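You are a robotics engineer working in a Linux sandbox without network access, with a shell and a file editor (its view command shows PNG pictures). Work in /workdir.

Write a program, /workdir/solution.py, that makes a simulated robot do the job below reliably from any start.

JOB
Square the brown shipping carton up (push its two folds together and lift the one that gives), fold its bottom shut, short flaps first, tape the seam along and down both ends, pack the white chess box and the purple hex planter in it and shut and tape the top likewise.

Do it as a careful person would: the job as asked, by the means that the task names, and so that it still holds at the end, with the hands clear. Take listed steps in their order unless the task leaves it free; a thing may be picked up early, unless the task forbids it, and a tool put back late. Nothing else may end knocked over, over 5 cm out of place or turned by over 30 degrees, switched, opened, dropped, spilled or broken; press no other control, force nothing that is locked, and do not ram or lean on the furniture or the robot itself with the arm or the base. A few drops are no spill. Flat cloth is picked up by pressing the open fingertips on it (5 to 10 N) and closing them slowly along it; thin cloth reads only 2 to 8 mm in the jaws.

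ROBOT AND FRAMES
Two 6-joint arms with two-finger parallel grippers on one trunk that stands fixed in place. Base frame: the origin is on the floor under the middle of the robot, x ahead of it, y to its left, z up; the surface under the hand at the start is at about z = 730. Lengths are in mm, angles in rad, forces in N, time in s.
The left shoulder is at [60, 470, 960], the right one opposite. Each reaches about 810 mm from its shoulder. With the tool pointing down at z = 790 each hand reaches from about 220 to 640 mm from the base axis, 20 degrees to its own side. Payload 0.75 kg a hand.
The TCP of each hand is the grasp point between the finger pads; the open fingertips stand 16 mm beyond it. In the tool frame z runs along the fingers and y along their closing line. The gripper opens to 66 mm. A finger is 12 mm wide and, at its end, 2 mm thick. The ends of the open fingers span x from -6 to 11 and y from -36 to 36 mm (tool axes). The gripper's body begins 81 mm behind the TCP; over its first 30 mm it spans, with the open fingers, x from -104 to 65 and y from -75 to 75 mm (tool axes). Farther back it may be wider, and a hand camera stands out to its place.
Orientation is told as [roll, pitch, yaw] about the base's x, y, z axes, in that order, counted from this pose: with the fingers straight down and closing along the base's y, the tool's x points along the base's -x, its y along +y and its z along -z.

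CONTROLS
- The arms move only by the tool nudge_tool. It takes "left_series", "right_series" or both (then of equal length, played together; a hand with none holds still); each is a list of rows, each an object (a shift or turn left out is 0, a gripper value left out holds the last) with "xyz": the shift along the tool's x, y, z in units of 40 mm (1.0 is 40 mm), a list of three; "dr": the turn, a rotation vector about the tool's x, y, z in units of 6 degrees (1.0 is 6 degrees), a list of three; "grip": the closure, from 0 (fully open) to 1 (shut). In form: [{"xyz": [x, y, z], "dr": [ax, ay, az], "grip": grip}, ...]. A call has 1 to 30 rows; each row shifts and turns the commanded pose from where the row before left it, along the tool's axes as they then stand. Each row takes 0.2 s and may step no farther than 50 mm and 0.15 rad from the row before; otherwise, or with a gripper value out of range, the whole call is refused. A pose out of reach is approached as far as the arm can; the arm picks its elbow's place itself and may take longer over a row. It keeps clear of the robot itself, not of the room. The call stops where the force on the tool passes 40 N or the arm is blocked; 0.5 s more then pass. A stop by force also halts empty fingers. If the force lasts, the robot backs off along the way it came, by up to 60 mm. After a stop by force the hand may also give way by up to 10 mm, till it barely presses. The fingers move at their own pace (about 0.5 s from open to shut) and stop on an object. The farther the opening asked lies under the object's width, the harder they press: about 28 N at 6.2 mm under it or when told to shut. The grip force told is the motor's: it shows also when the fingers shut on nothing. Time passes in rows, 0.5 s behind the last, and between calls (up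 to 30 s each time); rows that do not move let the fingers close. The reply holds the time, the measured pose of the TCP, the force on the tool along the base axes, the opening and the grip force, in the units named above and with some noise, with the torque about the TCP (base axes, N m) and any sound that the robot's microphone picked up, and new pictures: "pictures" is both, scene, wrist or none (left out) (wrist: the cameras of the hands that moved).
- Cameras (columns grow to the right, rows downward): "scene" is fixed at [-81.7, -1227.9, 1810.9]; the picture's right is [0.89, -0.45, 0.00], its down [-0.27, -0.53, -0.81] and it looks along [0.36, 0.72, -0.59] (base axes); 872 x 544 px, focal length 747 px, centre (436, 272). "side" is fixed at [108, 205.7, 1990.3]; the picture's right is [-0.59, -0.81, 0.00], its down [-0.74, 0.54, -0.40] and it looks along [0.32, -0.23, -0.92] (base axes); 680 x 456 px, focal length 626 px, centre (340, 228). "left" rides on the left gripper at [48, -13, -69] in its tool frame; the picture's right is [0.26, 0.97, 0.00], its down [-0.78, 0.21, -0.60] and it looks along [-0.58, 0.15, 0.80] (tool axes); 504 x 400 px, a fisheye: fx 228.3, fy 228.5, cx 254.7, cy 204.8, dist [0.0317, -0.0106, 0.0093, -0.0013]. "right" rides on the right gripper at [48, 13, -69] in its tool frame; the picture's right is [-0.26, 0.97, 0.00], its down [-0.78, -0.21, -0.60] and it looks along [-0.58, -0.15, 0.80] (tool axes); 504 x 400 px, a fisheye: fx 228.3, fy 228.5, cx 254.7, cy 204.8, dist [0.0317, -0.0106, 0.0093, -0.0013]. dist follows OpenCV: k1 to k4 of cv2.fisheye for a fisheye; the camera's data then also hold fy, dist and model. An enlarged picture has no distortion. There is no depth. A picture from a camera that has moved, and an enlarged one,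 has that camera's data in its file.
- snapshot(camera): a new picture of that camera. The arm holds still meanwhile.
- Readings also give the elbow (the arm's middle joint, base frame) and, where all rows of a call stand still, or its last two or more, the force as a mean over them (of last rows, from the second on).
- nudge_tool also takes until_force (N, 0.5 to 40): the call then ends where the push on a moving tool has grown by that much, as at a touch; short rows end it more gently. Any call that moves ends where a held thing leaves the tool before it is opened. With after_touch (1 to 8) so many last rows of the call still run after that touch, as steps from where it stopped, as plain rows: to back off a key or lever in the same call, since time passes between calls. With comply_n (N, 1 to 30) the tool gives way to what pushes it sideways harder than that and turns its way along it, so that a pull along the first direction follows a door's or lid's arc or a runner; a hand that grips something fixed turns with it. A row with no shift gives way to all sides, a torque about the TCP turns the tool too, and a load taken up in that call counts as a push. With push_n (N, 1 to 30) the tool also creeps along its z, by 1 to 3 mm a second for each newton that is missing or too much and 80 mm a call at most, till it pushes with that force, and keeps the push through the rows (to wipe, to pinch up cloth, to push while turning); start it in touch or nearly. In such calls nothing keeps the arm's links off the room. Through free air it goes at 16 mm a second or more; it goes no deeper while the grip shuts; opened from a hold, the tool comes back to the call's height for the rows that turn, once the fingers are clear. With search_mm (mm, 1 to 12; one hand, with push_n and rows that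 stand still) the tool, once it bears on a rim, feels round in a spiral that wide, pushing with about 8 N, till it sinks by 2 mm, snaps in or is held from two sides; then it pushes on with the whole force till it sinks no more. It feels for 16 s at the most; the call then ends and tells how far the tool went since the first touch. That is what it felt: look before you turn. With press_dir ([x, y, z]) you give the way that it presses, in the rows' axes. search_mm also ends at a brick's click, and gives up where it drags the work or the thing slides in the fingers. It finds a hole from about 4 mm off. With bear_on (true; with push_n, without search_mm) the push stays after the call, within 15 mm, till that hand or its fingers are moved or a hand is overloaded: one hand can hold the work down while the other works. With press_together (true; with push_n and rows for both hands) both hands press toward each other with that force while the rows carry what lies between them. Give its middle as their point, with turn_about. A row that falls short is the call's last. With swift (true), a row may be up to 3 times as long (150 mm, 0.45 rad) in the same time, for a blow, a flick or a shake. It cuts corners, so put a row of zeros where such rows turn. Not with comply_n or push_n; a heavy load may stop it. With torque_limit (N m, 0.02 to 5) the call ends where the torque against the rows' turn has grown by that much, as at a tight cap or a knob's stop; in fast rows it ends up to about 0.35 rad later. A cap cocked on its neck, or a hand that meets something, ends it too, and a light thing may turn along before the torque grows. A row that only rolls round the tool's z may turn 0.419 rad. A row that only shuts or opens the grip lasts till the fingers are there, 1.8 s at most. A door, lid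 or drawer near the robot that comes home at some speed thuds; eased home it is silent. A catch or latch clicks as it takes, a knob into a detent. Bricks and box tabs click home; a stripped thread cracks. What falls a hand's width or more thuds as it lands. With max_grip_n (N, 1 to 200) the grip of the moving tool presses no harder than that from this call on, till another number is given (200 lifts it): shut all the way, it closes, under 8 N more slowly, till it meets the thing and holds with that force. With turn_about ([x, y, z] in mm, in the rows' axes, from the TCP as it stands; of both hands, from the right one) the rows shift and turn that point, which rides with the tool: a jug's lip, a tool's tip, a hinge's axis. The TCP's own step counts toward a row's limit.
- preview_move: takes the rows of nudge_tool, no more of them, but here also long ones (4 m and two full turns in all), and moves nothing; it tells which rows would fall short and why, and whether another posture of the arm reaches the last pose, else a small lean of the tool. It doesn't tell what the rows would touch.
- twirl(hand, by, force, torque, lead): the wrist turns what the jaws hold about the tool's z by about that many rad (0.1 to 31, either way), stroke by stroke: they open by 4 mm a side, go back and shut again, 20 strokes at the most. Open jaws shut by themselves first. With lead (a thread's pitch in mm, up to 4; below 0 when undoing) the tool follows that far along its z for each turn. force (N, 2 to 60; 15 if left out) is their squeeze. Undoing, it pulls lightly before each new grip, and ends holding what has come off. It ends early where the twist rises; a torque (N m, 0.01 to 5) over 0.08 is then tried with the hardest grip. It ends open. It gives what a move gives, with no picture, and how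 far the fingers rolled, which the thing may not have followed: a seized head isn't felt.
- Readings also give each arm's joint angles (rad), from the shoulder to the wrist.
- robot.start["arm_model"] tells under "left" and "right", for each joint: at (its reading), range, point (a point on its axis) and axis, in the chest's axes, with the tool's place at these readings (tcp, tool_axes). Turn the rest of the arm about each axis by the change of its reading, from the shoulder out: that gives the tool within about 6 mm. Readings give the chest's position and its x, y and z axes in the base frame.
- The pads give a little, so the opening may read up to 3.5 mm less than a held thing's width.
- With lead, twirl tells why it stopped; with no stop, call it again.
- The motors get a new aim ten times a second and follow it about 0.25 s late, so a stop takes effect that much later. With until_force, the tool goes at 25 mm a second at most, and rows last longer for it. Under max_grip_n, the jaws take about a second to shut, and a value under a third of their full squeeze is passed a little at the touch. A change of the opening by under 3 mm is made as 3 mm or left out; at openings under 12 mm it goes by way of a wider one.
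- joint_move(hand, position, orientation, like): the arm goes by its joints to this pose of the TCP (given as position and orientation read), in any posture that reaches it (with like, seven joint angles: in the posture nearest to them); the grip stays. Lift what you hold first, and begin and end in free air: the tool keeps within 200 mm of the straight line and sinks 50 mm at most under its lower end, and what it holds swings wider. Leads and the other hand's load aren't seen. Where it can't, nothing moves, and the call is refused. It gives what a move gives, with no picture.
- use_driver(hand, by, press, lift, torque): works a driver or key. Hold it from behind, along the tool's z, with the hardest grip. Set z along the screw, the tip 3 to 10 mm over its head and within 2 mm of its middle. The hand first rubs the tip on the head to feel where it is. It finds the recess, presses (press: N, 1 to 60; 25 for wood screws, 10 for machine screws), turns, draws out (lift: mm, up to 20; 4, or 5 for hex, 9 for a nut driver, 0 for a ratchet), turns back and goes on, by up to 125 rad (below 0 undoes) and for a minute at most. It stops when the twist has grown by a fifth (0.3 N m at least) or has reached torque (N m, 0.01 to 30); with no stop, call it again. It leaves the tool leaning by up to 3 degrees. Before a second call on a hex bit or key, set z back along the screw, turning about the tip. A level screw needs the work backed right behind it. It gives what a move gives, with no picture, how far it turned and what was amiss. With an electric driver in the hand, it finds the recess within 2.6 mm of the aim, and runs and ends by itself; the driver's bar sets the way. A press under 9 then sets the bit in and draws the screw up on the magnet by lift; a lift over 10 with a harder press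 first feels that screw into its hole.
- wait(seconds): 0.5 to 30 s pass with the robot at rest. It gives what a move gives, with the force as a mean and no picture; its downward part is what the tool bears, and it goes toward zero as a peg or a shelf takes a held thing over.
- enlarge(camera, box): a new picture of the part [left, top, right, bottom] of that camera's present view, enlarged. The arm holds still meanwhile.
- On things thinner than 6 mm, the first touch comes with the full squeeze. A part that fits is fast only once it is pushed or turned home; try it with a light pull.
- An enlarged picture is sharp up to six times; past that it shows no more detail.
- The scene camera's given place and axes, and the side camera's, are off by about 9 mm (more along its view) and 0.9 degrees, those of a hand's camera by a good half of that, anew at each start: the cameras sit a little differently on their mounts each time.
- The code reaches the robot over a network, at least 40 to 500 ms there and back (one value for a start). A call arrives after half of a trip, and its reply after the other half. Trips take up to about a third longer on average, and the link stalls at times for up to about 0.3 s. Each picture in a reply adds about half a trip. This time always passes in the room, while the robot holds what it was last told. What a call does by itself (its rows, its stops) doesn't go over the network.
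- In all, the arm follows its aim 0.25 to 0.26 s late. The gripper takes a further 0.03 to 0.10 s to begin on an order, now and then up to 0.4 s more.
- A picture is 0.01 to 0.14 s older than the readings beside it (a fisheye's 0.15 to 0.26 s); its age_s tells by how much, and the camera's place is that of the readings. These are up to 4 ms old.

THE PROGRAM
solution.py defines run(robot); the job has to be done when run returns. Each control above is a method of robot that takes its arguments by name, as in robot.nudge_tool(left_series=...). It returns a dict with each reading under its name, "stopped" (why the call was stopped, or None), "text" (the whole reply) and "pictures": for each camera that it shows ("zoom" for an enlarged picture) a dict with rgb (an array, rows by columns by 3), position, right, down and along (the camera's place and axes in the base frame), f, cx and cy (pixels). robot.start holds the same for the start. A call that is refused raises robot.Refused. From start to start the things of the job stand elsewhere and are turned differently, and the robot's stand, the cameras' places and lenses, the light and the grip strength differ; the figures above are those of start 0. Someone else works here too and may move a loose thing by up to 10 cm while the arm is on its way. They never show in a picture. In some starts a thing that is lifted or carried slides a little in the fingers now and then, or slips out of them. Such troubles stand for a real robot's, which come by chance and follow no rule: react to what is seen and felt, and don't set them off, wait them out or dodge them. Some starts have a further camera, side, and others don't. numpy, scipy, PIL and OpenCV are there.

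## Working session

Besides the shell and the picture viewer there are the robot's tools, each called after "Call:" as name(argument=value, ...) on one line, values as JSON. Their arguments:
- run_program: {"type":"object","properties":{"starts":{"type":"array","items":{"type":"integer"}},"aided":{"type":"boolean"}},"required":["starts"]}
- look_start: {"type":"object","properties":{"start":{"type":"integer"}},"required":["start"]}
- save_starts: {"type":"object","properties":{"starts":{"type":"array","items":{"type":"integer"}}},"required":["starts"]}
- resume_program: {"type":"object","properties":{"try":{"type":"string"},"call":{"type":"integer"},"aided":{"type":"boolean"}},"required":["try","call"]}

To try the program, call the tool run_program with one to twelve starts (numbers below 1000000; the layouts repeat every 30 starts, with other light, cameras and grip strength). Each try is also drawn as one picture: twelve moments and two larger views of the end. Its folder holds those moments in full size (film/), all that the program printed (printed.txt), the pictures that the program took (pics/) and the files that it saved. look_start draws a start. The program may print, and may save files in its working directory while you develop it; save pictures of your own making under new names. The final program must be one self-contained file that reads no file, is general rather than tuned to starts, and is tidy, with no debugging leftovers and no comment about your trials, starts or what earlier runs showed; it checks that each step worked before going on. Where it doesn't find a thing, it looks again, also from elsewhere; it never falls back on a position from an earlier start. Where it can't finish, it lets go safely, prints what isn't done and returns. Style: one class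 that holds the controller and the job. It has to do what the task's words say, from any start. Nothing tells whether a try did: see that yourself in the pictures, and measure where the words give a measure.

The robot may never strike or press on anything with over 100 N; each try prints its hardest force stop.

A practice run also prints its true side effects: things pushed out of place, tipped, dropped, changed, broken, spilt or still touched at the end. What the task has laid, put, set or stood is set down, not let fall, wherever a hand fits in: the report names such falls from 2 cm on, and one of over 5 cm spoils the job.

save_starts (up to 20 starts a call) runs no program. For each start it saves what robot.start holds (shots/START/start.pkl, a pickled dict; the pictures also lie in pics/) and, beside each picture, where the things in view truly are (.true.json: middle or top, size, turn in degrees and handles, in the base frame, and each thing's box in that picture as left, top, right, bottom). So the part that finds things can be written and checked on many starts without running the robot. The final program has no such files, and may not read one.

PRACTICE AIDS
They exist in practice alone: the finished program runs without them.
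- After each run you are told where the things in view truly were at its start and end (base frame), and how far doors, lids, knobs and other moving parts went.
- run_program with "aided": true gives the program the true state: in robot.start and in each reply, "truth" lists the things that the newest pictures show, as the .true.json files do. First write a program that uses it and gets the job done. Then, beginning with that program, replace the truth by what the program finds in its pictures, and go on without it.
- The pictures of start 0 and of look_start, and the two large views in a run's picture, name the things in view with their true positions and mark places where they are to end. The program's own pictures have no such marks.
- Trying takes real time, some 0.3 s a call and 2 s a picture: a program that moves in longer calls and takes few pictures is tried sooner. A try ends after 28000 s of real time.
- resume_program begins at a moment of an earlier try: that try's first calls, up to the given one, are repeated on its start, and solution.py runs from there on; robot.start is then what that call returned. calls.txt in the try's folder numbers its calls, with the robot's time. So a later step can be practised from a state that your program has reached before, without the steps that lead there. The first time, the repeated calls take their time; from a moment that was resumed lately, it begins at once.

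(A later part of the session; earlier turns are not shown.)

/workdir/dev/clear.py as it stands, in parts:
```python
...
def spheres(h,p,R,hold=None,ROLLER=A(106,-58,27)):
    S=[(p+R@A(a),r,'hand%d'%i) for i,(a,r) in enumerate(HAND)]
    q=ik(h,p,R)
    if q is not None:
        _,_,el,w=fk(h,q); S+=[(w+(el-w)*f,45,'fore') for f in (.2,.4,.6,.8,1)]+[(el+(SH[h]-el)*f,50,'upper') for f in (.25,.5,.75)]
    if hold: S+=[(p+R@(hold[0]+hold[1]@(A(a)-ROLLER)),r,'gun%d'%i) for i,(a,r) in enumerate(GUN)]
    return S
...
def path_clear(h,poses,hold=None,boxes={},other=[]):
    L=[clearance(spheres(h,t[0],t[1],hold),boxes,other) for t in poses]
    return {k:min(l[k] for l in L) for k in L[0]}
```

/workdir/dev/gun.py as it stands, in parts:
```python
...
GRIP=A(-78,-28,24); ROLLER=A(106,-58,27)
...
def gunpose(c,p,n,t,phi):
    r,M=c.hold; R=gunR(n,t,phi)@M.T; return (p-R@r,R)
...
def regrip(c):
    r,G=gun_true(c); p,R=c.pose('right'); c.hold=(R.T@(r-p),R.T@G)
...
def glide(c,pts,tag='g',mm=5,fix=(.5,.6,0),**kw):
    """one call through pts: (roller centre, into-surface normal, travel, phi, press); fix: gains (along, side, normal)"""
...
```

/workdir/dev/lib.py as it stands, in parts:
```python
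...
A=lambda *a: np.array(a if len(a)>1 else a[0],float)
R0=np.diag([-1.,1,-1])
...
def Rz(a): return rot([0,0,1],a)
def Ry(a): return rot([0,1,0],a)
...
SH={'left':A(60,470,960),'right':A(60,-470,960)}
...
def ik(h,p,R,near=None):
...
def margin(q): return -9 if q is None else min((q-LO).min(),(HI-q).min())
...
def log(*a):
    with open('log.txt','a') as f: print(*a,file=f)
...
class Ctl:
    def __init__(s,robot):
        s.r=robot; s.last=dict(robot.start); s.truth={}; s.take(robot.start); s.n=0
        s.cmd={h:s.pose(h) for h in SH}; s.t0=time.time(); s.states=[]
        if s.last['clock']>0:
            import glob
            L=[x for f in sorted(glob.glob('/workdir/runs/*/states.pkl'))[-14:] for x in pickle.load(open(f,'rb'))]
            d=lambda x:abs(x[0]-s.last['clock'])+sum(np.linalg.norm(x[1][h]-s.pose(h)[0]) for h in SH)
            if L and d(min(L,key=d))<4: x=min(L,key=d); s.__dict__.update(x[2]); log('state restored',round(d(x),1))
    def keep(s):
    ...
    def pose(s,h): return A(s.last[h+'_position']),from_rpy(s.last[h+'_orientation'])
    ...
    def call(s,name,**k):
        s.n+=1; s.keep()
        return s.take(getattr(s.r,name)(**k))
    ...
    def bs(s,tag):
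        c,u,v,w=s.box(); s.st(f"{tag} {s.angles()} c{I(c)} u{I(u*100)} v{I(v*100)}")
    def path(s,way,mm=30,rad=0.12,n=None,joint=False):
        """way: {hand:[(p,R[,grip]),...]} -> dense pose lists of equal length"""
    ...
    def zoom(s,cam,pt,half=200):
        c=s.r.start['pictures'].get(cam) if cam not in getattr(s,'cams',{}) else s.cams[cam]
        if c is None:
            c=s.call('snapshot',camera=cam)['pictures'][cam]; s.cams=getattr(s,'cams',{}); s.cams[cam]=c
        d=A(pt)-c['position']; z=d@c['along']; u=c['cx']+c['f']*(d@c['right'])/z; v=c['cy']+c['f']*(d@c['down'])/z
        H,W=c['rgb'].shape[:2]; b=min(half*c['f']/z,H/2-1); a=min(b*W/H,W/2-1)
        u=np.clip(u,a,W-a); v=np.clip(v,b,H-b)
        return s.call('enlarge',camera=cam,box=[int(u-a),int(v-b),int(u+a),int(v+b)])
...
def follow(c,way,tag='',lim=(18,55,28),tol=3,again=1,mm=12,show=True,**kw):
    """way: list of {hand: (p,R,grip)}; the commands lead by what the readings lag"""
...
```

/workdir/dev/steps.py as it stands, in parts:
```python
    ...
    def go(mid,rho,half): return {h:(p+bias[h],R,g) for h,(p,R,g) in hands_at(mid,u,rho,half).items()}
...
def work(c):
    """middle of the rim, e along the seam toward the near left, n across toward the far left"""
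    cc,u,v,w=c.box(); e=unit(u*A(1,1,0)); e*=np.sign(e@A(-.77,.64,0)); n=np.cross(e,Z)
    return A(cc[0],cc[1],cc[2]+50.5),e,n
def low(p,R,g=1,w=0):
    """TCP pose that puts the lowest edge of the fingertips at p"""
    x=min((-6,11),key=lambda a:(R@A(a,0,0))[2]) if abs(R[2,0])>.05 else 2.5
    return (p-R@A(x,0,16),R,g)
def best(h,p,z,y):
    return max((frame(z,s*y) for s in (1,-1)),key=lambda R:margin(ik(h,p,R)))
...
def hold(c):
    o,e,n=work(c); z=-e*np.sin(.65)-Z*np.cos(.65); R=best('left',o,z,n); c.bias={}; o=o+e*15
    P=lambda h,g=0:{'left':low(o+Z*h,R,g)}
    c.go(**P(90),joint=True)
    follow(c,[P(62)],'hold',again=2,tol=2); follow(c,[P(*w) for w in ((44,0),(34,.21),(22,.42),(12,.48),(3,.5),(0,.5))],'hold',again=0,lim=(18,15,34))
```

View /workdir/view/a.png

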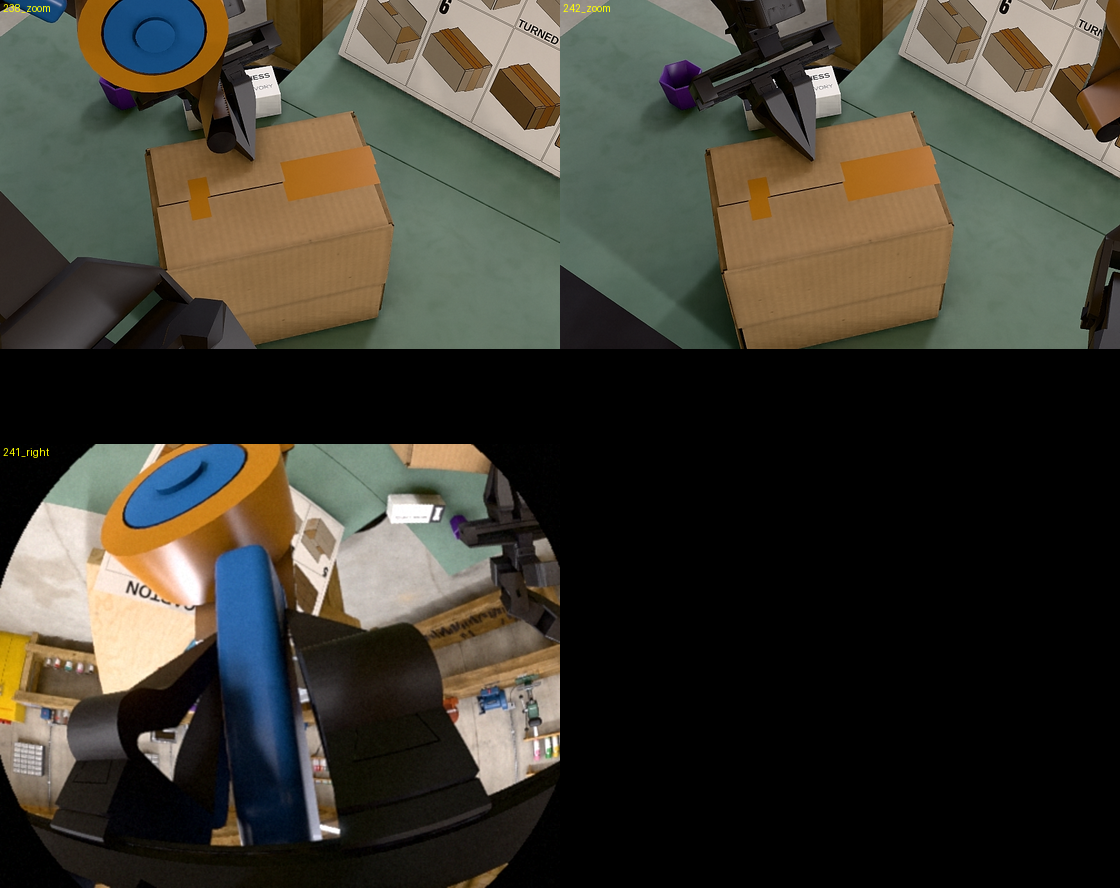

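```bash
cd /workdir
cat > solution.py <<'E'
import sys; sys.path.insert(0,'/workdir/dev')
from steps import *
from gun import *
def run(robot):
    c=Ctl(robot); c.call('snapshot',camera='side')
    o,e,n=work(c); top=o+Z*(4+12.5); regrip(c); log('hold',c.hold[0]); c.gb=np.zeros(3)
    glide(c,[(top-e*30+Z*50,-Z,e,-10,0)],'over',mm=20,fix=(1,1,0)); c.call('snapshot',camera='side')
    glide(c,[(top-e*30+Z*12,-Z,e,-10,0)],'over',fix=(1,1,1))
    for s,phi in ((-30,-10),(-10,-12),(15,-16),(40,-22),(65,-30),(85,-38),(102,-45)): glide(c,[(top+e*s,-Z,e,phi,14)],'top',mm=4,fix=(.5,.8,0))
    c.zoom('scene',o+Z*20,140); c.call('snapshot',camera='side')
    w=o+e*121.5
    glide(c,[(top+e*128,-Z,e,-50,0)],'edge',fix=(.8,.8,0))
    glide(c,[(w+e*3,-e,-Z,38,0)],'edge',fix=(.8,.8,.5))
    for h in (10,28,45,62): glide(c,[(w-Z*h,-e,-Z,38,25)],'end',mm=4,fix=(.5,.8,0))
    c.zoom('scene',o+Z*20,140); c.call('snapshot',camera='side')
    glide(c,[(w-Z*62+e*15,-e,-Z,45,0)],'off',fix=(0,0,0))
    glide(c,[(w+Z*70+e*10,-e,-Z,65,0)],'off',mm=10,fix=(0,0,0))
    glide(c,[(top-e*100+Z*80,-Z,e,-10,0)],'off',mm=25,fix=(0,0,0))
    p,R=c.cmd['left']; c.go(left=(p+Z*90+n*30,None)); z=-e*np.sin(.5)-Z*np.cos(.5); c.go(left=(o+e*190+Z*40,best('left',o,z,n),0),joint=True,pictures='wrist'); c.zoom('side',o,150)
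E
```

```text
(no output)
```

Call:
resume_program(try="045_start2", call=186, aided=true)

```text
start 2: the program crashed; ended at 304 s after 1 calls; force stops 0; side effects: order carton front bottom is still touched; order gun is still touched; picture: runs/046_start2/film.png
truly, at the start (base frame, mm): brown shipping carton middle [385.0, -88.0, 732.0], turned -100.0 degrees; white chess box middle [536.0, 98.0, 749.0], turned -46.0 degrees; brown shipping carton inside top [341.0, -80.0, 803.0], turned -100.0 degrees; purple hex planter middle [477.0, 228.0, 751.0], turned -63.0 degrees; brown shipping carton back wall middle [361.0, -225.0, 741.0], turned to 178.0 degrees (shut 90.0, open 0.0); brown shipping carton back bottom flap middle [276.0, -211.0, 741.0], turned to 0.0 degrees (shut 90.0, open 0.0); brown shipping carton back top flap middle [447.0, -240.0, 741.0], turned to 0.0 degrees (shut 90.0, open 0.0); brown shipping carton right bottom flap middle [274.0, -246.0, 734.0], turned to -0.0 degrees (shut 90.0, open 0.0); brown shipping carton left wall middle [391.0, -53.0, 738.0], turned to 2.0 degrees (shut 90.0, open 0.0); brown shipping carton front bottom flap middle [300.0, -73.0, 732.0], turned to 0.0 degrees (shut 90.0, open 0.0); brown shipping carton front top flap middle [470.0, -102.0, 732.0], turned to 0.0 degrees (shut 90.0, open 0.0); brown shipping carton left bottom flap middle [310.0, -39.0, 738.0], turned to 0.0 degrees (shut 90.0, open 0.0); brown shipping carton left top flap middle [472.0, -67.0, 738.0], turned to 0.0 degrees (shut 90.0, open 0.0); carton leaflet middle [779.0, -173.0, 863.0], turned -94.0 degrees
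truly, at the end (base frame, mm): brown shipping carton middle [410.0, -39.0, 851.0], turned 139.0 degrees; white chess box middle [541.0, 104.0, 749.0], turned -41.0 degrees; brown shipping carton inside top [363.0, -92.0, 896.0], turned 139.0 degrees; purple hex planter middle [477.0, 228.0, 751.0], turned -63.0 degrees; brown shipping carton front bottom flap middle [387.0, -65.0, 902.0], turned to 90.6 degrees (shut 90.0, open 0.0); brown shipping carton right bottom flap middle [308.0, -45.0, 896.0], turned to 92.9 degrees (shut 90.0, open 0.0); brown shipping carton back bottom flap middle [337.0, -118.0, 902.0], turned to 90.5 degrees (shut 90.0, open 0.0); blue tape gun middle [289.0, -8.0, 1136.0], turned -49.0 degrees; brown shipping carton left bottom flap middle [416.0, -138.0, 895.0], turned to 94.5 degrees (shut 90.0, open 0.0); brown shipping carton right wall middle [282.0, -21.0, 851.0], turned to 88.8 degrees (shut 90.0, open 0.0); brown shipping carton back wall middle [313.0, -144.0, 851.0], turned to 91.2 degrees (shut 90.0, open 0.0); brown shipping carton left wall middle [442.0, -162.0, 851.0], turned to 88.8 degrees (shut 90.0, open 0.0); brown shipping carton front top flap middle [410.0, -39.0, 765.0], turned to 0.4 degrees (shut 90.0, open 0.0); brown shipping carton right top flap middle [282.0, -21.0, 769.0], turned to 0.0 degrees (shut 90.0, open 0.0); brown shipping carton back top flap middle [313.0, -144.0, 765.0], turned to 0.6 degrees (shut 90.0, open 0.0); brown shipping carton left top flap middle [441.0, -162.0, 769.0], turned to 1.2 degrees (shut 90.0, open 0.0)
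truly, parts that move: brown shipping carton back wall turns from 90 (shut) to 0 (open) degrees: 178 at the start, 91.2 to 178 on the way, 91.2 at the end; brown shipping carton back bottom flap turns from 90 (shut) to 0 (open) degrees: 0 at the start, 0 to 90.5 on the way, 90.5 at the end; brown shipping carton back top flap turns from 90 (shut) to 0 (open) degrees: 0 at the start, 0 to 0.6 on the way, 0.6 at the end; brown shipping carton right bottom flap turns from 90 (shut) to 0 (open) degrees: -0 at the start, -0 to 92.9 on the way, 92.9 at the end; brown shipping carton left wall turns from 90 (shut) to 0 (open) degrees: 2 at the start, 2 to 88.8 on the way, 88.8 at the end; brown shipping carton front bottom flap turns from 90 (shut) to 0 (open) degrees: 0 at the start, 0 to 90.6 on the way, 90.6 at the end; brown shipping carton front top flap turns from 90 (shut) to 0 (open) degrees: 0 at the start, 0 to 0.4 on the way, 0.4 at the end; brown shipping carton left bottom flap turns from 90 (shut) to 0 (open) degrees: 0 at the start, 0 to 94.5 on the way, 94.5 at the end
Traceback (most recent call last):
  File "solution.py", line 6, in run
    o,e,n=work(c); top=o+Z*(4+12.5); regrip(c); log('hold',c.hold[0]); c.gb=np.zeros(3)
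                                     ~~~~~~^^^
  File "/workdir/dev/gun.py", line 19, in regrip
    r,G=gun_true(c); p,R=c.pose('right'); c.hold=(R.T@(r-p),R.T@G)
        ~~~~~~~~^^^
  File "/workdir/dev/gun.py", line 12, in gun_true
    g=c.truth['blue tape gun']; G0=c.pose('right')[1]@c.hold[1]; d=A(g['handles'][0])-A(g['centre'])
                                                      ^^^^^^
AttributeError: 'Ctl' object has no attribute 'hold'
```

```bash
cd /workdir; tools/lg | cut -c1-175; tools/mont.py L zoom left -c 2 -w 560 -r 238 999
```

```text
/workdir/runs/046_start2Traceback (most recent call last):
  File "/workdir/tools/lg", line 7, in <module>
    for l in open(d+'/log.txt'):
             ~~~~^^^^^^^^^^^^^^
FileNotFoundError: [Errno 2] No such file or directory: '/workdir/runs/046_start2/log.txt'
Traceback (most recent call last):
  File "/workdir/tools/mont.py", line 23, in <module>
    h=max(i.height for i in ims); rows=(len(ims)+cols-1)//cols
ValueError: max() iterable argument is empty
```

View /workdir/view/a.png

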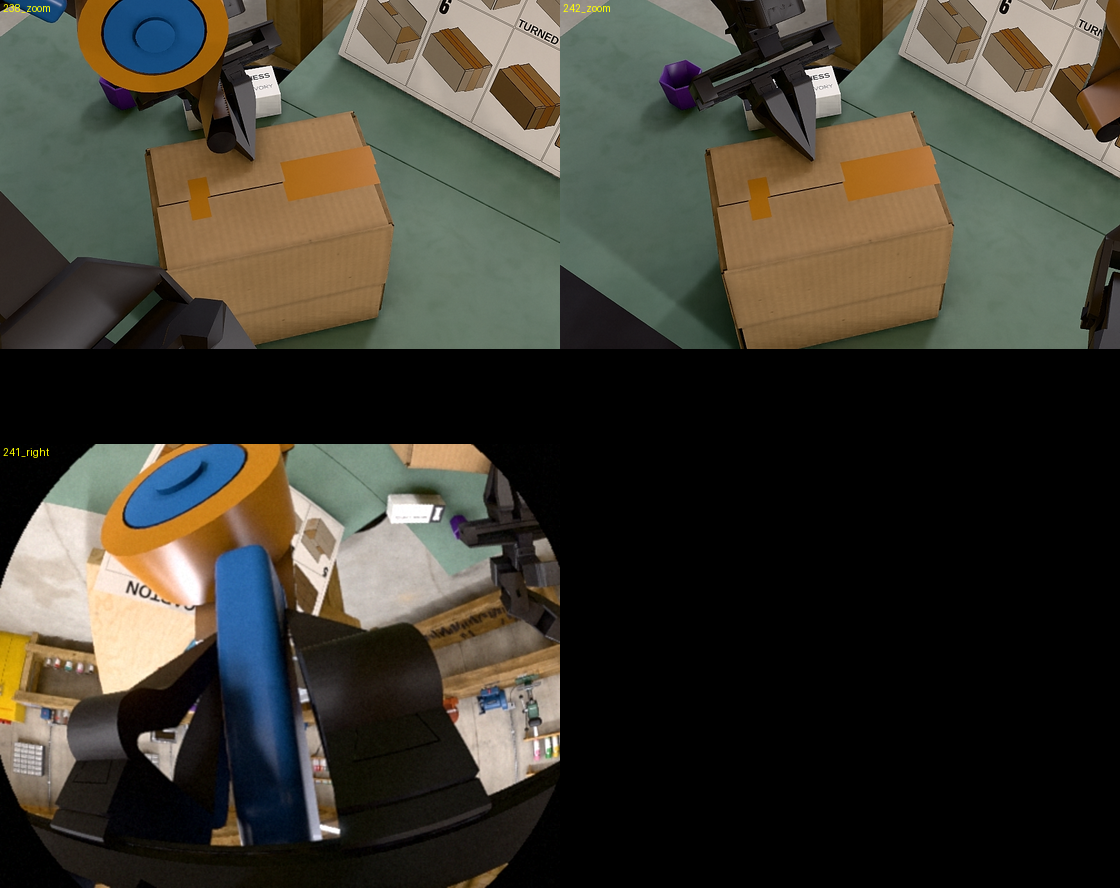

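```bash
cd /workdir; ls runs/045*/; tail -9 runs/045*/calls.txt; python3 - <<'E'
import pickle,glob
for x in pickle.load(open(glob.glob('/workdir/runs/045*/states.pkl')[0],'rb'))[-12:]: print(x[0],x[1])
s=open('/workdir/dev/lib.py').read()
s=s.replace("d=lambda x:abs(x[0]-s.last['clock'])+sum(np.linalg.norm(x[1][h]-s.pose(h)[0]) for h in SH)","d=lambda x:abs(x[0]-s.last['clock'])+.2*sum(np.linalg.norm(x[1][h]-s.pose(h)[0]) for h in SH)")
s=s.replace("if L and d(min(L,key=d))<4: x=min(L,key=d);","if L: log('nearest',d(min(L,key=d)),s.last['clock'],s.pose('left')[0],s.pose('right')[0])\n            if L and d(min(L,key=d))<4: x=min(L[::-1],key=d);")
open('/workdir/dev/lib.py','w').write(s)
E
```

```text
calls.txt
film
film.png
log.txt
pics
printed.txt
solution.py
states.pkl
184 300.9 s nudge_tool
185 302.3 s nudge_tool
186 303.3 s nudge_tool
187 303.6 s snapshot
188 304.1 s enlarge
189 304.5 s snapshot
190 307.4 s nudge_tool
191 309.4 s nudge_tool
192 309.9 s enlarge
300.9 {'left': array([390.8, -54.8, 930.2]), 'right': array([ 251.3,   38.9, 1159.6])}
302.3 {'left': array([390.8, -54.9, 930.2]), 'right': array([ 256.8,   31. , 1173.4])}
302.3 {'left': array([390.8, -54.9, 930.2]), 'right': array([ 256.8,   31. , 1173.4])}
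303.3 {'left': array([390.7, -54.9, 930.2]), 'right': array([ 257. ,   30.6, 1174.7])}
303.3 {'left': array([390.7, -54.9, 930.2]), 'right': array([ 257. ,   30.6, 1174.7])}
303.3 {'left': array([390.7, -54.9, 930.2]), 'right': array([ 257. ,   30.6, 1174.7])}
303.3 {'left': array([390.7, -54.9, 930.2]), 'right': array([ 257. ,   30.6, 1174.7])}
303.3 {'left': array([390.7, -54.9, 930.2]), 'right': array([ 257. ,   30.6, 1174.7])}
307.4 {'left': array([390.6, -55. , 930.2]), 'right': array([ 438.6, -164.3, 1197.2])}
307.4 {'left': array([390.6, -55. , 930.2]), 'right': array([ 438.6, -164.3, 1197.2])}
309.4 {'left': array([390.7, -55.1, 930.2]), 'right': array([ 560.8, -275.4, 1150.3])}
309.4 {'left': array([390.7, -55.1, 930.2]), 'right': array([ 560.8, -275.4, 1150.3])}
```

Call:
resume_program(try="045_start2", call=186, aided=true)

```text
start 2: the program crashed; ended at 304 s after 1 calls; force stops 0; side effects: order carton front bottom is still touched; order gun is still touched; picture: runs/047_start2/film.png
truly, at the start (base frame, mm): brown shipping carton middle [385.0, -88.0, 732.0], turned -100.0 degrees; white chess box middle [536.0, 98.0, 749.0], turned -46.0 degrees; brown shipping carton inside top [341.0, -80.0, 803.0], turned -100.0 degrees; purple hex planter middle [477.0, 228.0, 751.0], turned -63.0 degrees; brown shipping carton back wall middle [361.0, -225.0, 741.0], turned to 178.0 degrees (shut 90.0, open 0.0); brown shipping carton back bottom flap middle [276.0, -211.0, 741.0], turned to 0.0 degrees (shut 90.0, open 0.0); brown shipping carton back top flap middle [447.0, -240.0, 741.0], turned to 0.0 degrees (shut 90.0, open 0.0); brown shipping carton right bottom flap middle [274.0, -246.0, 734.0], turned to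 -0.0 degrees (shut 90.0, open 0.0); brown shipping carton left wall middle [391.0, -53.0, 738.0], turned to 2.0 degrees (shut 90.0, open 0.0); brown shipping carton front bottom flap middle [300.0, -73.0, 732.0], turned to 0.0 degrees (shut 90.0, open 0.0); brown shipping carton front top flap middle [470.0, -102.0, 732.0], turned to 0.0 degrees (shut 90.0, open 0.0); brown shipping carton left bottom flap middle [310.0, -39.0, 738.0], turned to 0.0 degrees (shut 90.0, open 0.0); brown shipping carton left top flap middle [472.0, -67.0, 738.0], turned to 0.0 degrees (shut 90.0, open 0.0); carton leaflet middle [779.0, -173.0, 863.0], turned -94.0 degrees
truly, at the end (base frame, mm): brown shipping carton middle [410.0, -39.0, 851.0], turned 139.0 degrees; white chess box middle [541.0, 104.0, 749.0], turned -41.0 degrees; brown shipping carton inside top [363.0, -92.0, 896.0], turned 139.0 degrees; purple hex planter middle [477.0, 228.0, 751.0], turned -63.0 degrees; brown shipping carton front bottom flap middle [387.0, -65.0, 902.0], turned to 90.6 degrees (shut 90.0, open 0.0); brown shipping carton right bottom flap middle [308.0, -45.0, 896.0], turned to 92.9 degrees (shut 90.0, open 0.0); brown shipping carton back bottom flap middle [337.0, -118.0, 902.0], turned to 90.5 degrees (shut 90.0, open 0.0); blue tape gun middle [289.0, -8.0, 1136.0], turned -49.0 degrees; brown shipping carton left bottom flap middle [416.0, -138.0, 895.0], turned to 94.5 degrees (shut 90.0, open 0.0); brown shipping carton right wall middle [282.0, -21.0, 851.0], turned to 88.8 degrees (shut 90.0, open 0.0); brown shipping carton back wall middle [313.0, -144.0, 851.0], turned to 91.2 degrees (shut 90.0, open 0.0); brown shipping carton left wall middle [442.0, -162.0, 851.0],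 turned to 88.8 degrees (shut 90.0, open 0.0); brown shipping carton front top flap middle [410.0, -39.0, 765.0], turned to 0.4 degrees (shut 90.0, open 0.0); brown shipping carton right top flap middle [282.0, -21.0, 769.0], turned to 0.0 degrees (shut 90.0, open 0.0); brown shipping carton back top flap middle [313.0, -144.0, 765.0], turned to 0.6 degrees (shut 90.0, open 0.0); brown shipping carton left top flap middle [441.0, -162.0, 769.0], turned to 1.2 degrees (shut 90.0, open 0.0)
truly, parts that move: brown shipping carton back wall turns from 90 (shut) to 0 (open) degrees: 178 at the start, 91.2 to 178 on the way, 91.2 at the end; brown shipping carton back bottom flap turns from 90 (shut) to 0 (open) degrees: 0 at the start, 0 to 90.5 on the way, 90.5 at the end; brown shipping carton back top flap turns from 90 (shut) to 0 (open) degrees: 0 at the start, 0 to 0.6 on the way, 0.6 at the end; brown shipping carton right bottom flap turns from 90 (shut) to 0 (open) degrees: -0 at the start, -0 to 92.9 on the way, 92.9 at the end; brown shipping carton left wall turns from 90 (shut) to 0 (open) degrees: 2 at the start, 2 to 88.8 on the way, 88.8 at the end; brown shipping carton front bottom flap turns from 90 (shut) to 0 (open) degrees: 0 at the start, 0 to 90.6 on the way, 90.6 at the end; brown shipping carton front top flap turns from 90 (shut) to 0 (open) degrees: 0 at the start, 0 to 0.4 on the way, 0.4 at the end; brown shipping carton left bottom flap turns from 90 (shut) to 0 (open) degrees: 0 at the start, 0 to 94.5 on the way, 94.5 at the end
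Traceback (most recent call last):
  File "solution.py", line 6, in run
    o,e,n=work(c); top=o+Z*(4+12.5); regrip(c); log('hold',c.hold[0]); c.gb=np.zeros(3)
                                     ~~~~~~^^^
  File "/workdir/dev/gun.py", line 19, in regrip
    r,G=gun_true(c); p,R=c.pose('right'); c.hold=(R.T@(r-p),R.T@G)
        ~~~~~~~~^^^
  File "/workdir/dev/gun.py", line 12, in gun_true
    g=c.truth['blue tape gun']; G0=c.pose('right')[1]@c.hold[1]; d=A(g['handles'][0])-A(g['centre'])
                                                      ^^^^^^
AttributeError: 'Ctl' object has no attribute 'hold'
```

```bash
cd /workdir; tools/lg | cut -c1-175; tools/mont.py L zoom left -c 2 -w 560 -r 238 999
```

```text
/workdir/runs/047_start2
nearest 0.0 303.3 [390.7 -54.9 930.2] [ 257.7   32.  1169.7]
state restored 0.0Traceback (most recent call last):
  File "/workdir/tools/mont.py", line 23, in <module>
    h=max(i.height for i in ims); rows=(len(ims)+cols-1)//cols
ValueError: max() iterable argument is empty
```

```bash
cd /workdir; rm -f runs/046*/states.pkl runs/047*/states.pkl; sed -i "s/            if L: log('nearest'.*$/            pass/" dev/lib.py
```

```text
(no output)
```

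Call:
resume_program(try="045_start2", call=186, aided=true)

```text
start 2: the program crashed; ended at 333 s after 14 calls; force stops 0; side effects: order carton front bottom is still touched; order gun is still touched; picture: runs/048_start2/film.png
truly, at the start (base frame, mm): brown shipping carton middle [385.0, -88.0, 732.0], turned -100.0 degrees; white chess box middle [536.0, 98.0, 749.0], turned -46.0 degrees; brown shipping carton inside top [341.0, -80.0, 803.0], turned -100.0 degrees; purple hex planter middle [477.0, 228.0, 751.0], turned -63.0 degrees; brown shipping carton back wall middle [361.0, -225.0, 741.0], turned to 178.0 degrees (shut 90.0, open 0.0); brown shipping carton back bottom flap middle [276.0, -211.0, 741.0], turned to 0.0 degrees (shut 90.0, open 0.0); brown shipping carton back top flap middle [447.0, -240.0, 741.0], turned to 0.0 degrees (shut 90.0, open 0.0); brown shipping carton right bottom flap middle [274.0, -246.0, 734.0], turned to -0.0 degrees (shut 90.0, open 0.0); brown shipping carton left wall middle [391.0, -53.0, 738.0], turned to 2.0 degrees (shut 90.0, open 0.0); brown shipping carton front bottom flap middle [300.0, -73.0, 732.0], turned to 0.0 degrees (shut 90.0, open 0.0); brown shipping carton front top flap middle [470.0, -102.0, 732.0], turned to 0.0 degrees (shut 90.0, open 0.0); brown shipping carton left bottom flap middle [310.0, -39.0, 738.0], turned to 0.0 degrees (shut 90.0, open 0.0); brown shipping carton left top flap middle [472.0, -67.0, 738.0], turned to 0.0 degrees (shut 90.0, open 0.0); carton leaflet middle [779.0, -173.0, 863.0], turned -94.0 degrees
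truly, at the end (base frame, mm): brown shipping carton middle [410.0, -38.0, 851.0], turned 139.0 degrees; white chess box middle [541.0, 104.0, 749.0], turned -41.0 degrees; brown shipping carton inside top [363.0, -92.0, 896.0], turned 139.0 degrees; purple hex planter middle [477.0, 228.0, 751.0], turned -63.0 degrees; brown shipping carton front bottom flap middle [387.0, -65.0, 902.0], turned to 90.6 degrees (shut 90.0, open 0.0); brown shipping carton right bottom flap middle [308.0, -45.0, 896.0], turned to 92.9 degrees (shut 90.0, open 0.0); brown shipping carton back bottom flap middle [337.0, -117.0, 902.0], turned to 90.5 degrees (shut 90.0, open 0.0); blue tape gun middle [237.0, 26.0, 1046.0], turned -45.0 degrees; brown shipping carton left bottom flap middle [416.0, -138.0, 895.0], turned to 94.7 degrees (shut 90.0, open 0.0); brown shipping carton right wall middle [282.0, -21.0, 851.0], turned to 88.7 degrees (shut 90.0, open 0.0); brown shipping carton back wall middle [313.0, -144.0, 851.0], turned to 91.3 degrees (shut 90.0, open 0.0); brown shipping carton left wall middle [442.0, -162.0, 851.0], turned to 88.7 degrees (shut 90.0, open 0.0); brown shipping carton front top flap middle [410.0, -39.0, 765.0], turned to 0.6 degrees (shut 90.0, open 0.0); brown shipping carton right top flap middle [282.0, -21.0, 769.0], turned to 0.0 degrees (shut 90.0, open 0.0); brown shipping carton back top flap middle [313.0, -144.0, 765.0], turned to 0.4 degrees (shut 90.0, open 0.0); brown shipping carton left top flap middle [441.0, -162.0, 769.0], turned to 1.2 degrees (shut 90.0, open 0.0)
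truly, parts that move: brown shipping carton back wall turns from 90 (shut) to 0 (open) degrees: 178 at the start, 91.2 to 178 on the way, 91.3 at the end; brown shipping carton back bottom flap turns from 90 (shut) to 0 (open) degrees: 0 at the start, 0 to 90.5 on the way, 90.5 at the end; brown shipping carton back top flap turns from 90 (shut) to 0 (open) degrees: 0 at the start, 0 to 0.6 on the way, 0.4 at the end; brown shipping carton right bottom flap turns from 90 (shut) to 0 (open) degrees: -0 at the start, -0 to 92.9 on the way, 92.9 at the end; brown shipping carton left wall turns from 90 (shut) to 0 (open) degrees: 2 at the start, 2 to 88.8 on the way, 88.7 at the end; brown shipping carton front bottom flap turns from 90 (shut) to 0 (open) degrees: 0 at the start, 0 to 90.6 on the way, 90.6 at the end; brown shipping carton front top flap turns from 90 (shut) to 0 (open) degrees: 0 at the start, 0 to 0.6 on the way, 0.6 at the end; brown shipping carton left bottom flap turns from 90 (shut) to 0 (open) degrees: 0 at the start, 0 to 94.7 on the way, 94.7 at the end
Traceback (most recent call last):
  File "solution.py", line 12, in run
    glide(c,[(top+e*128,-Z,e,-50,0)],'edge',fix=(.8,.8,0))
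    ~~~~~^^^^^^^^^^^^^^^^^^^^^^^^^^^^^^^^^^^^^^^^^^^^^^^^^
  File "/workdir/dev/gun.py", line 61, in glide
    r=c.go(right=[gunpose(c,p+n*press+c.gb,n,t,phi) for p,n,t,phi,press in pts],mm=mm,rad=.06,**kw)
  File "/workdir/dev/lib.py", line 152, in go
    if margin(q)<0.01 or np.abs(q-q0).max()>1.0: raise RuntimeError(f'{h} cannot reach {I(t[0])} z{I(t[1][:,2]*100)} q={q} from {q0}')
                                                 ^^^^^^^^^^^^^^^^^^^^^^^^^^^^^^^^^^^^^^^^^^^^^^^^^^^^^^^^^^^^^^^^^^^^^^^^^^^^^^^^^^^^^
RuntimeError: right cannot reach (166,101,1072) z(89,2,-46) q=None from [ 1.69  0.95  0.35 -1.12  1.78  0.3 ]
```

```bash
cd /workdir; tools/lg | cut -c1-175; tools/mont.py L zoom left -c 2 -w 560 -r 238 999
```

```text
/workdir/runs/048_start2
state restored 1.0
hold [123.81  47.74 156.94]
[188 307.0] over gap3.9 along-2 side-5 phi-7 ax(1,4) w21.7 w89 B[94 93 91 90] c(362,-92) |r p(394,-122,1171) e(5,-8,-3) F(8,11,3)
[190 309.9] over gap6.9 along-2 side1 phi-7 ax(1,4) w21.7 w89 B[94 93 91 90] c(362,-92) |r p(397,-118,1136) e(6,-8,0) F(7,9,3)
    heard: rip t=312.5
[191 312.5] top gap-0.8 along-1 side2 phi-7 ax(2,3) w21.7 w89 B[94 93 91 90] c(362,-91) |r p(396,-119,1116) e(7,-10,13) F(6,6,9)
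    heard: rip t=314.7
[192 314.7] top gap-0.9 along-1 side-1 phi-9 ax(2,4) w21.7 w89 B[94 93 91 90] c(362,-91) |r p(373,-102,1118) e(6,-11,15) F(3,1,4)
    heard: rip t=317.5
[193 317.5] top gap-1.6 along-6 side-3 phi-14 ax(2,5) w21.7 w89 B[94 93 91 90] c(362,-91) |r p(346,-79,1120) e(9,-15,18) F(-2,-8,1)
    heard: rip t=320.9
[194 320.9] top gap-1.2 along-9 side-4 phi-21 ax(1,4) w21.7 w89 B[94 93 91 90] c(362,-91) |r p(313,-44,1119) e(11,-14,20) F(0,-8,2)
    heard: rip, rip t=324.7
[195 324.7] top gap-1.8 along-11 side-7 phi-31 ax(-1,3) w22.0 w89 B[94 93 91 90] c(362,-91) |r p(274,-2,1111) e(12,-13,19) F(0,-11,1)
    heard: rip t=328.3
[196 328.3] top gap-2.1 along-7 side0 phi-40 ax(-1,3) w22.0 w89 B[95 93 91 90] c(362,-91) |r p(239,39,1099) e(12,-10,18) F(0,-15,-1)
    heard: rip t=331.3
[197 331.3] top gap-2.2 along-4 side2 phi-48 ax(-0,4) w22.0 w89 B[95 93 91 90] c(362,-91) |r p(206,68,1085) e(11,-9,16) F(2,-18,-2)
/workdir/runs/048_start2 1 (560, 349)
```

View /workdir/view/a.png

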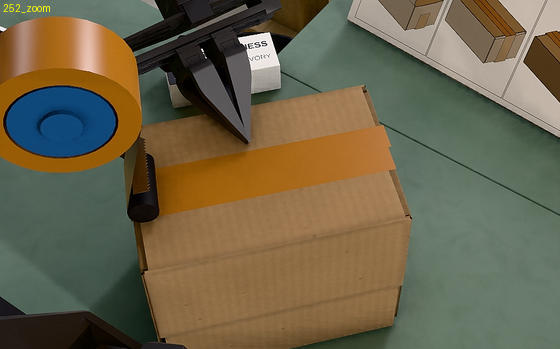

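```bash
cd /workdir; cat > solution.py <<'E'
import sys; sys.path.insert(0,'/workdir/dev')
from steps import *
from gun import *
def run(robot):
    c=Ctl(robot); c.call('snapshot',camera='side')
    o,e,n=work(c)
    c.go(right=(c.cmd['right'][0]+Z*40-e*10,None),mm=10); d=-e*70-n*15
    c.go(right=(c.cmd['right'][0]+d,None),left=(c.cmd['left'][0]+d*1.1,None),mm=8); c.bs('dragged')
    o,e,n=work(c); top=o+Z*(4+12.5); w=o+e*121.5; c.gb=np.zeros(3)
    glide(c,[(top+e*128+Z*10,-Z,e,-50,0)],'edge',fix=(.8,.8,.5))
    glide(c,[(w+e*8+Z*5,-e,-Z,38,0)],'edge',fix=(.8,.8,.8))
    for h in (3,12,28,45,62): glide(c,[(w-Z*h,-e,-Z,38,20)],'end',mm=4,fix=(.5,.8,0))
    c.zoom('scene',o+Z*20,140); c.call('snapshot',camera='side')
    glide(c,[(w-Z*62+e*15,-e,-Z,45,0)],'off',fix=(0,0,0))
    glide(c,[(w+Z*70+e*10,-e,-Z,65,0)],'off',mm=10,fix=(0,0,0))
    glide(c,[(top-e*100+Z*80,-Z,e,-10,0)],'off',mm=25,fix=(0,0,0))
    p,R=c.cmd['left']; c.go(left=(p+Z*90+n*30,None)); z=-e*np.sin(.5)-Z*np.cos(.5); c.go(left=(o+e*190+Z*40,best('left',o,z,n),0),joint=True,pictures='wrist'); c.zoom('side',o,150)
E
```

```text
(no output)
```

Call:
resume_program(try="048_start2", call=197, aided=true)

```text
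start 2: the program crashed; ended at 334 s after 2 calls; force stops 0; side effects: order carton front bottom is still touched; order gun is still touched; picture: runs/049_start2/film.png
truly, at the start (base frame, mm): brown shipping carton middle [385.0, -88.0, 732.0], turned -100.0 degrees; white chess box middle [536.0, 98.0, 749.0], turned -46.0 degrees; brown shipping carton inside top [341.0, -80.0, 803.0], turned -100.0 degrees; purple hex planter middle [477.0, 228.0, 751.0], turned -63.0 degrees; brown shipping carton back wall middle [361.0, -225.0, 741.0], turned to 178.0 degrees (shut 90.0, open 0.0); brown shipping carton back bottom flap middle [276.0, -211.0, 741.0], turned to 0.0 degrees (shut 90.0, open 0.0); brown shipping carton back top flap middle [447.0, -240.0, 741.0], turned to 0.0 degrees (shut 90.0, open 0.0); brown shipping carton right bottom flap middle [274.0, -246.0, 734.0], turned to -0.0 degrees (shut 90.0, open 0.0); brown shipping carton left wall middle [391.0, -53.0, 738.0], turned to 2.0 degrees (shut 90.0, open 0.0); brown shipping carton front bottom flap middle [300.0, -73.0, 732.0], turned to 0.0 degrees (shut 90.0, open 0.0); brown shipping carton front top flap middle [470.0, -102.0, 732.0], turned to 0.0 degrees (shut 90.0, open 0.0); brown shipping carton left bottom flap middle [310.0, -39.0, 738.0], turned to 0.0 degrees (shut 90.0, open 0.0); brown shipping carton left top flap middle [472.0, -67.0, 738.0], turned to 0.0 degrees (shut 90.0, open 0.0); carton leaflet middle [779.0, -173.0, 863.0], turned -94.0 degrees
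truly, at the end (base frame, mm): brown shipping carton middle [410.0, -38.0, 851.0], turned 139.0 degrees; white chess box middle [541.0, 104.0, 749.0], turned -41.0 degrees; brown shipping carton inside top [363.0, -92.0, 896.0], turned 139.0 degrees; purple hex planter middle [477.0, 228.0, 751.0], turned -63.0 degrees; brown shipping carton front bottom flap middle [387.0, -65.0, 902.0], turned to 90.6 degrees (shut 90.0, open 0.0); brown shipping carton right bottom flap middle [308.0, -45.0, 896.0], turned to 92.9 degrees (shut 90.0, open 0.0); brown shipping carton back bottom flap middle [337.0, -117.0, 902.0], turned to 90.5 degrees (shut 90.0, open 0.0); blue tape gun middle [235.0, 26.0, 1065.0], turned -45.0 degrees; brown shipping carton left bottom flap middle [416.0, -138.0, 895.0], turned to 94.7 degrees (shut 90.0, open 0.0); brown shipping carton right wall middle [282.0, -21.0, 851.0], turned to 88.7 degrees (shut 90.0, open 0.0); brown shipping carton back wall middle [313.0, -144.0, 851.0], turned to 91.3 degrees (shut 90.0, open 0.0); brown shipping carton left wall middle [442.0, -162.0, 851.0], turned to 88.7 degrees (shut 90.0, open 0.0); brown shipping carton front top flap middle [410.0, -39.0, 765.0], turned to 0.6 degrees (shut 90.0, open 0.0); brown shipping carton right top flap middle [282.0, -21.0, 769.0], turned to 0.0 degrees (shut 90.0, open 0.0); brown shipping carton back top flap middle [313.0, -144.0, 765.0], turned to 0.4 degrees (shut 90.0, open 0.0); brown shipping carton left top flap middle [441.0, -162.0, 769.0], turned to 1.2 degrees (shut 90.0, open 0.0)
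truly, parts that move: brown shipping carton back wall turns from 90 (shut) to 0 (open) degrees: 178 at the start, 91.2 to 178 on the way, 91.3 at the end; brown shipping carton back bottom flap turns from 90 (shut) to 0 (open) degrees: 0 at the start, 0 to 90.5 on the way, 90.5 at the end; brown shipping carton back top flap turns from 90 (shut) to 0 (open) degrees: 0 at the start, 0 to 0.6 on the way, 0.4 at the end; brown shipping carton right bottom flap turns from 90 (shut) to 0 (open) degrees: -0 at the start, -0 to 92.9 on the way, 92.9 at the end; brown shipping carton left wall turns from 90 (shut) to 0 (open) degrees: 2 at the start, 2 to 88.8 on the way, 88.7 at the end; brown shipping carton front bottom flap turns from 90 (shut) to 0 (open) degrees: 0 at the start, 0 to 90.6 on the way, 90.6 at the end; brown shipping carton front top flap turns from 90 (shut) to 0 (open) degrees: 0 at the start, 0 to 0.6 on the way, 0.6 at the end; brown shipping carton left bottom flap turns from 90 (shut) to 0 (open) degrees: 0 at the start, 0 to 94.7 on the way, 94.7 at the end
Traceback (most recent call last):
  File "solution.py", line 8, in run
    c.go(right=(c.cmd['right'][0]+d,None),left=(c.cmd['left'][0]+d*1.1,None),mm=8); c.bs('dragged')
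    ~~~~^^^^^^^^^^^^^^^^^^^^^^^^^^^^^^^^^^^^^^^^^^^^^^^^^^^^^^^^^^^^^^^^^^^^^^^^^^
  File "/workdir/dev/lib.py", line 152, in go
    if margin(q)<0.01 or np.abs(q-q0).max()>1.0: raise RuntimeError(f'{h} cannot reach {I(t[0])} z{I(t[1][:,2]*100)} q={q} from {q0}')
                                                 ^^^^^^^^^^^^^^^^^^^^^^^^^^^^^^^^^^^^^^^^^^^^^^^^^^^^^^^^^^^^^^^^^^^^^^^^^^^^^^^^^^^^^
RuntimeError: left cannot reach (433,-117,909) z(-29,-80,-53) q=None from [ 0.78  1.16  0.43  0.98  1.19 -1.36]
```

```bash
cd /workdir; tools/lg | cut -c1-175; tools/mont.py L zoom left -c 3 -w 480 -r 250 999
```

```text
/workdir/runs/049_start2
    heard: rip t=331.3
state restored 0.0Traceback (most recent call last):
  File "/workdir/tools/mont.py", line 23, in <module>
    h=max(i.height for i in ims); rows=(len(ims)+cols-1)//cols
ValueError: max() iterable argument is empty
```

View /workdir/view/a.png

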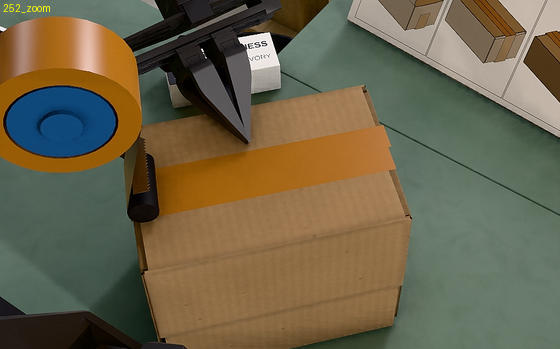

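```bash
cd /workdir; cat > /tmp/t.py <<'E'
import sys; sys.path.insert(0,'/workdir/dev')
from steps import *
from gun import *
class C: pass
def mk(t):
    c=C(); R=Ry(-t*D)@R0@Rz(np.pi); c.hold=(R.T@(ROLLER-GRIP),R.T); return c
def reach(h,p,R):
    q=ik(h,p,R)
    if q is None: return -1
    w=np.linalg.norm(p-R[:,2]*200-SH[h])
    return min((603-w)/100,margin(q),q[4]-.25)
print(mk(52).hold[0])
res=[]
for x in (330,350,370,390):
  for y in (-90,-120,-150,-180):
    for az in (110,120,130,140,150):
      o=A(x,y,901.5); e=Rz(az*D)@X; n=np.cross(e,Z); top=o+Z*16.5; m=[]; cl=[]
      for t in (42,56):
        c=mk(t)
        G=[gunpose(c,o-e*150+Z*40,e,Z,-70),gunpose(c,o-e*105-Z*55,e,Z,-70)]+[gunpose(c,top+e*s,-Z,e,phi) for s,phi in ((-105,15),(0,-12),(135,-50))]+[gunpose(c,o+e*135-Z*h,-e,-Z,40) for h in (0,60)]
        m.append(min(reach('right',*g) for g in G)); k=path_clear('right',G,c.hold); cl.append((k['leaflet'][0],k['platform'][0]))
      z=-e*np.sin(.65)-Z*np.cos(.65); l1=reach('left',*low(o+e*15-Z*30,best('left',o,z,n))[:2])
      b=(-9,)
      for a in (-80,-90,-100,-110):
        for tl in (58,66):
          for s in (0,40,70):
            z=Rz(a*D)@X*np.sin(tl*D)-Z*np.cos(tl*D); p=o+n*50+e*s+Z*4; R=best('left',p,z,np.cross(Z,z)); L=low(p,R); r=reach('left',L[0]-Z*25,R)
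            if r>b[0] and path_clear('right',G[3:]+[gunpose(c,top+e*s2,-Z,e,phi) for s2,phi in ((35,-20),(70,-35))],c.hold,{},spheres('left',*L[:2]))['arm'][0]>8: b=(r,a,tl,s)
      res.append((min(*m,l1,b[0]),x,y,az,np.round(m,2),round(l1,2),np.round(b,2),np.min(cl,0)))
for r in sorted(res,key=lambda r:-r[0])[:22]: print(round(r[0],2),*r[1:])
E
time python3 /tmp/t.py
```

```text
[115.65  30.   143.15]
0.42 350 -120 140 [0.42 0.45] 0.47 [   0.6 -110.    58.    70. ] [26 32]
0.42 330 -120 140 [0.44 0.42] 0.49 [   0.64 -110.     58.     70.  ] [45 12]
0.41 370 -120 140 [0.41 0.42] 0.44 [   0.6 -100.    66.    70. ] [ 7 51]
0.38 330 -150 140 [0.43 0.54] 0.38 [   0.58 -110.     58.     70.  ] [45 12]
0.33 350 -150 140 [0.4  0.58] 0.33 [   0.54 -100.     66.     70.  ] [26 32]
0.32 330 -120 150 [0.37 0.32] 0.44 [   0.62 -110.     66.     70.  ] [22  1]
0.26 330 -90 150 [0.38 0.26] 0.55 [   0.67 -110.     66.     70.  ] [22  1]
0.26 370 -150 140 [0.39 0.45] 0.26 [   0.55 -100.     66.     70.  ] [ 7 51]
0.25 390 -120 140 [0.4  0.25] 0.41 [   0.57 -100.     66.     70.  ] [-11  68]
0.24 330 -150 150 [0.37 0.37] 0.24 [   0.59 -110.     58.     70.  ] [22  1]
0.21 390 -150 130 [0.46 0.21] 0.27 [   0.4 -110.    66.    70. ] [16 86]
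0.21 330 -180 130 [0.52 0.42] 0.21 [   0.46 -110.     66.     70.  ] [74 27]
0.21 370 -150 130 [0.48 0.21] 0.35 [   0.44 -110.     66.     70.  ] [35 67]
0.2 390 -90 140 [0.42 0.2 ] 0.42 [   0.62 -100.     66.     70.  ] [-11  68]
0.2 350 -150 130 [0.51 0.2 ] 0.4 [   0.49 -110.     66.     70.  ] [55 47]
0.2 370 -90 140 [0.43 0.2 ] 0.41 [   0.64 -100.     66.     70.  ] [ 7 51]
0.18 350 -150 150 [0.36 0.2 ] 0.18 [   0.56 -110.     58.     70.  ] [ 3 20]
0.18 390 -150 140 [0.38 0.28] 0.18 [   0.52 -100.     66.     70.  ] [-11  68]
0.18 330 -150 130 [0.51 0.18] 0.43 [   0.53 -110.     66.     70.  ] [74 27]
0.17 350 -90 140 [0.45 0.17] 0.41 [   0.66 -110.     58.     70.  ] [26 32]
0.16 350 -120 150 [0.36 0.16] 0.41 [   0.62 -110.     58.     70.  ] [ 3 20]
0.15 350 -180 130 [0.49 0.46] 0.15 [   0.42 -110.     66.     70.  ] [55 47]
real	0m26.711s
user	0m24.603s
sys	0m0.190s
```

```bash
cd /workdir; cat > solution.py <<'E'
import sys; sys.path.insert(0,'/workdir/dev')
from steps import *
from gun import *
def run(robot):
    c=Ctl(robot); c.call('snapshot',camera='side')
    o,e,n=work(c)
    z=Rz(-110*D)@X*np.sin(58*D)-Z*np.cos(58*D); p=o+Z*4+n*43+e*45; R=best('left',p,z,np.cross(Z,z)); c.bias={}
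    c.go(left=(c.cmd['left'][0]+Z*70,None)); follow(c,[{'left':low(p+Z*25,R)}],'side',again=1); c.go(left=(c.cmd['left'][0]-Z*55,None),mm=10); c.bs('side hold')
    d=A(-8,-42,0)
    c.go(right=(c.cmd['right'][0]+d,None),left=(c.cmd['left'][0]+d*1.3,None),mm=8); c.bs('dragged')
    o,e,n=work(c); top=o+Z*(4+12.5); w=o+e*121.5; c.gb=np.zeros(3)
    glide(c,[(top+e*128+Z*10,-Z,e,-47,0)],'edge',fix=(.8,.8,.5))
    glide(c,[(w+e*8+Z*5,-e,-Z,42,0)],'edge',fix=(.8,.8,.8))
    for h in (3,12,28,45,62): glide(c,[(w-Z*h,-e,-Z,42,20)],'end',mm=4,fix=(.5,.8,0))
    c.zoom('scene',o+Z*20,140); c.call('snapshot',camera='side')
    glide(c,[(w-Z*62+e*15,-e,-Z,45,0)],'off',fix=(0,0,0))
    glide(c,[(w+Z*70+e*10,-e,-Z,65,0)],'off',mm=10,fix=(0,0,0))
    glide(c,[(top-e*100+Z*80,-Z,e,-10,0)],'off',mm=25,fix=(0,0,0))
    p,R=c.cmd['left']; c.go(left=(p+Z*90+n*30,None)); z=-e*np.sin(.5)-Z*np.cos(.5); c.go(left=(o+e*190+Z*40,best('left',o,z,n),0),joint=True,pictures='wrist'); c.zoom('side',o,150)
E
```

```text
(no output)
```

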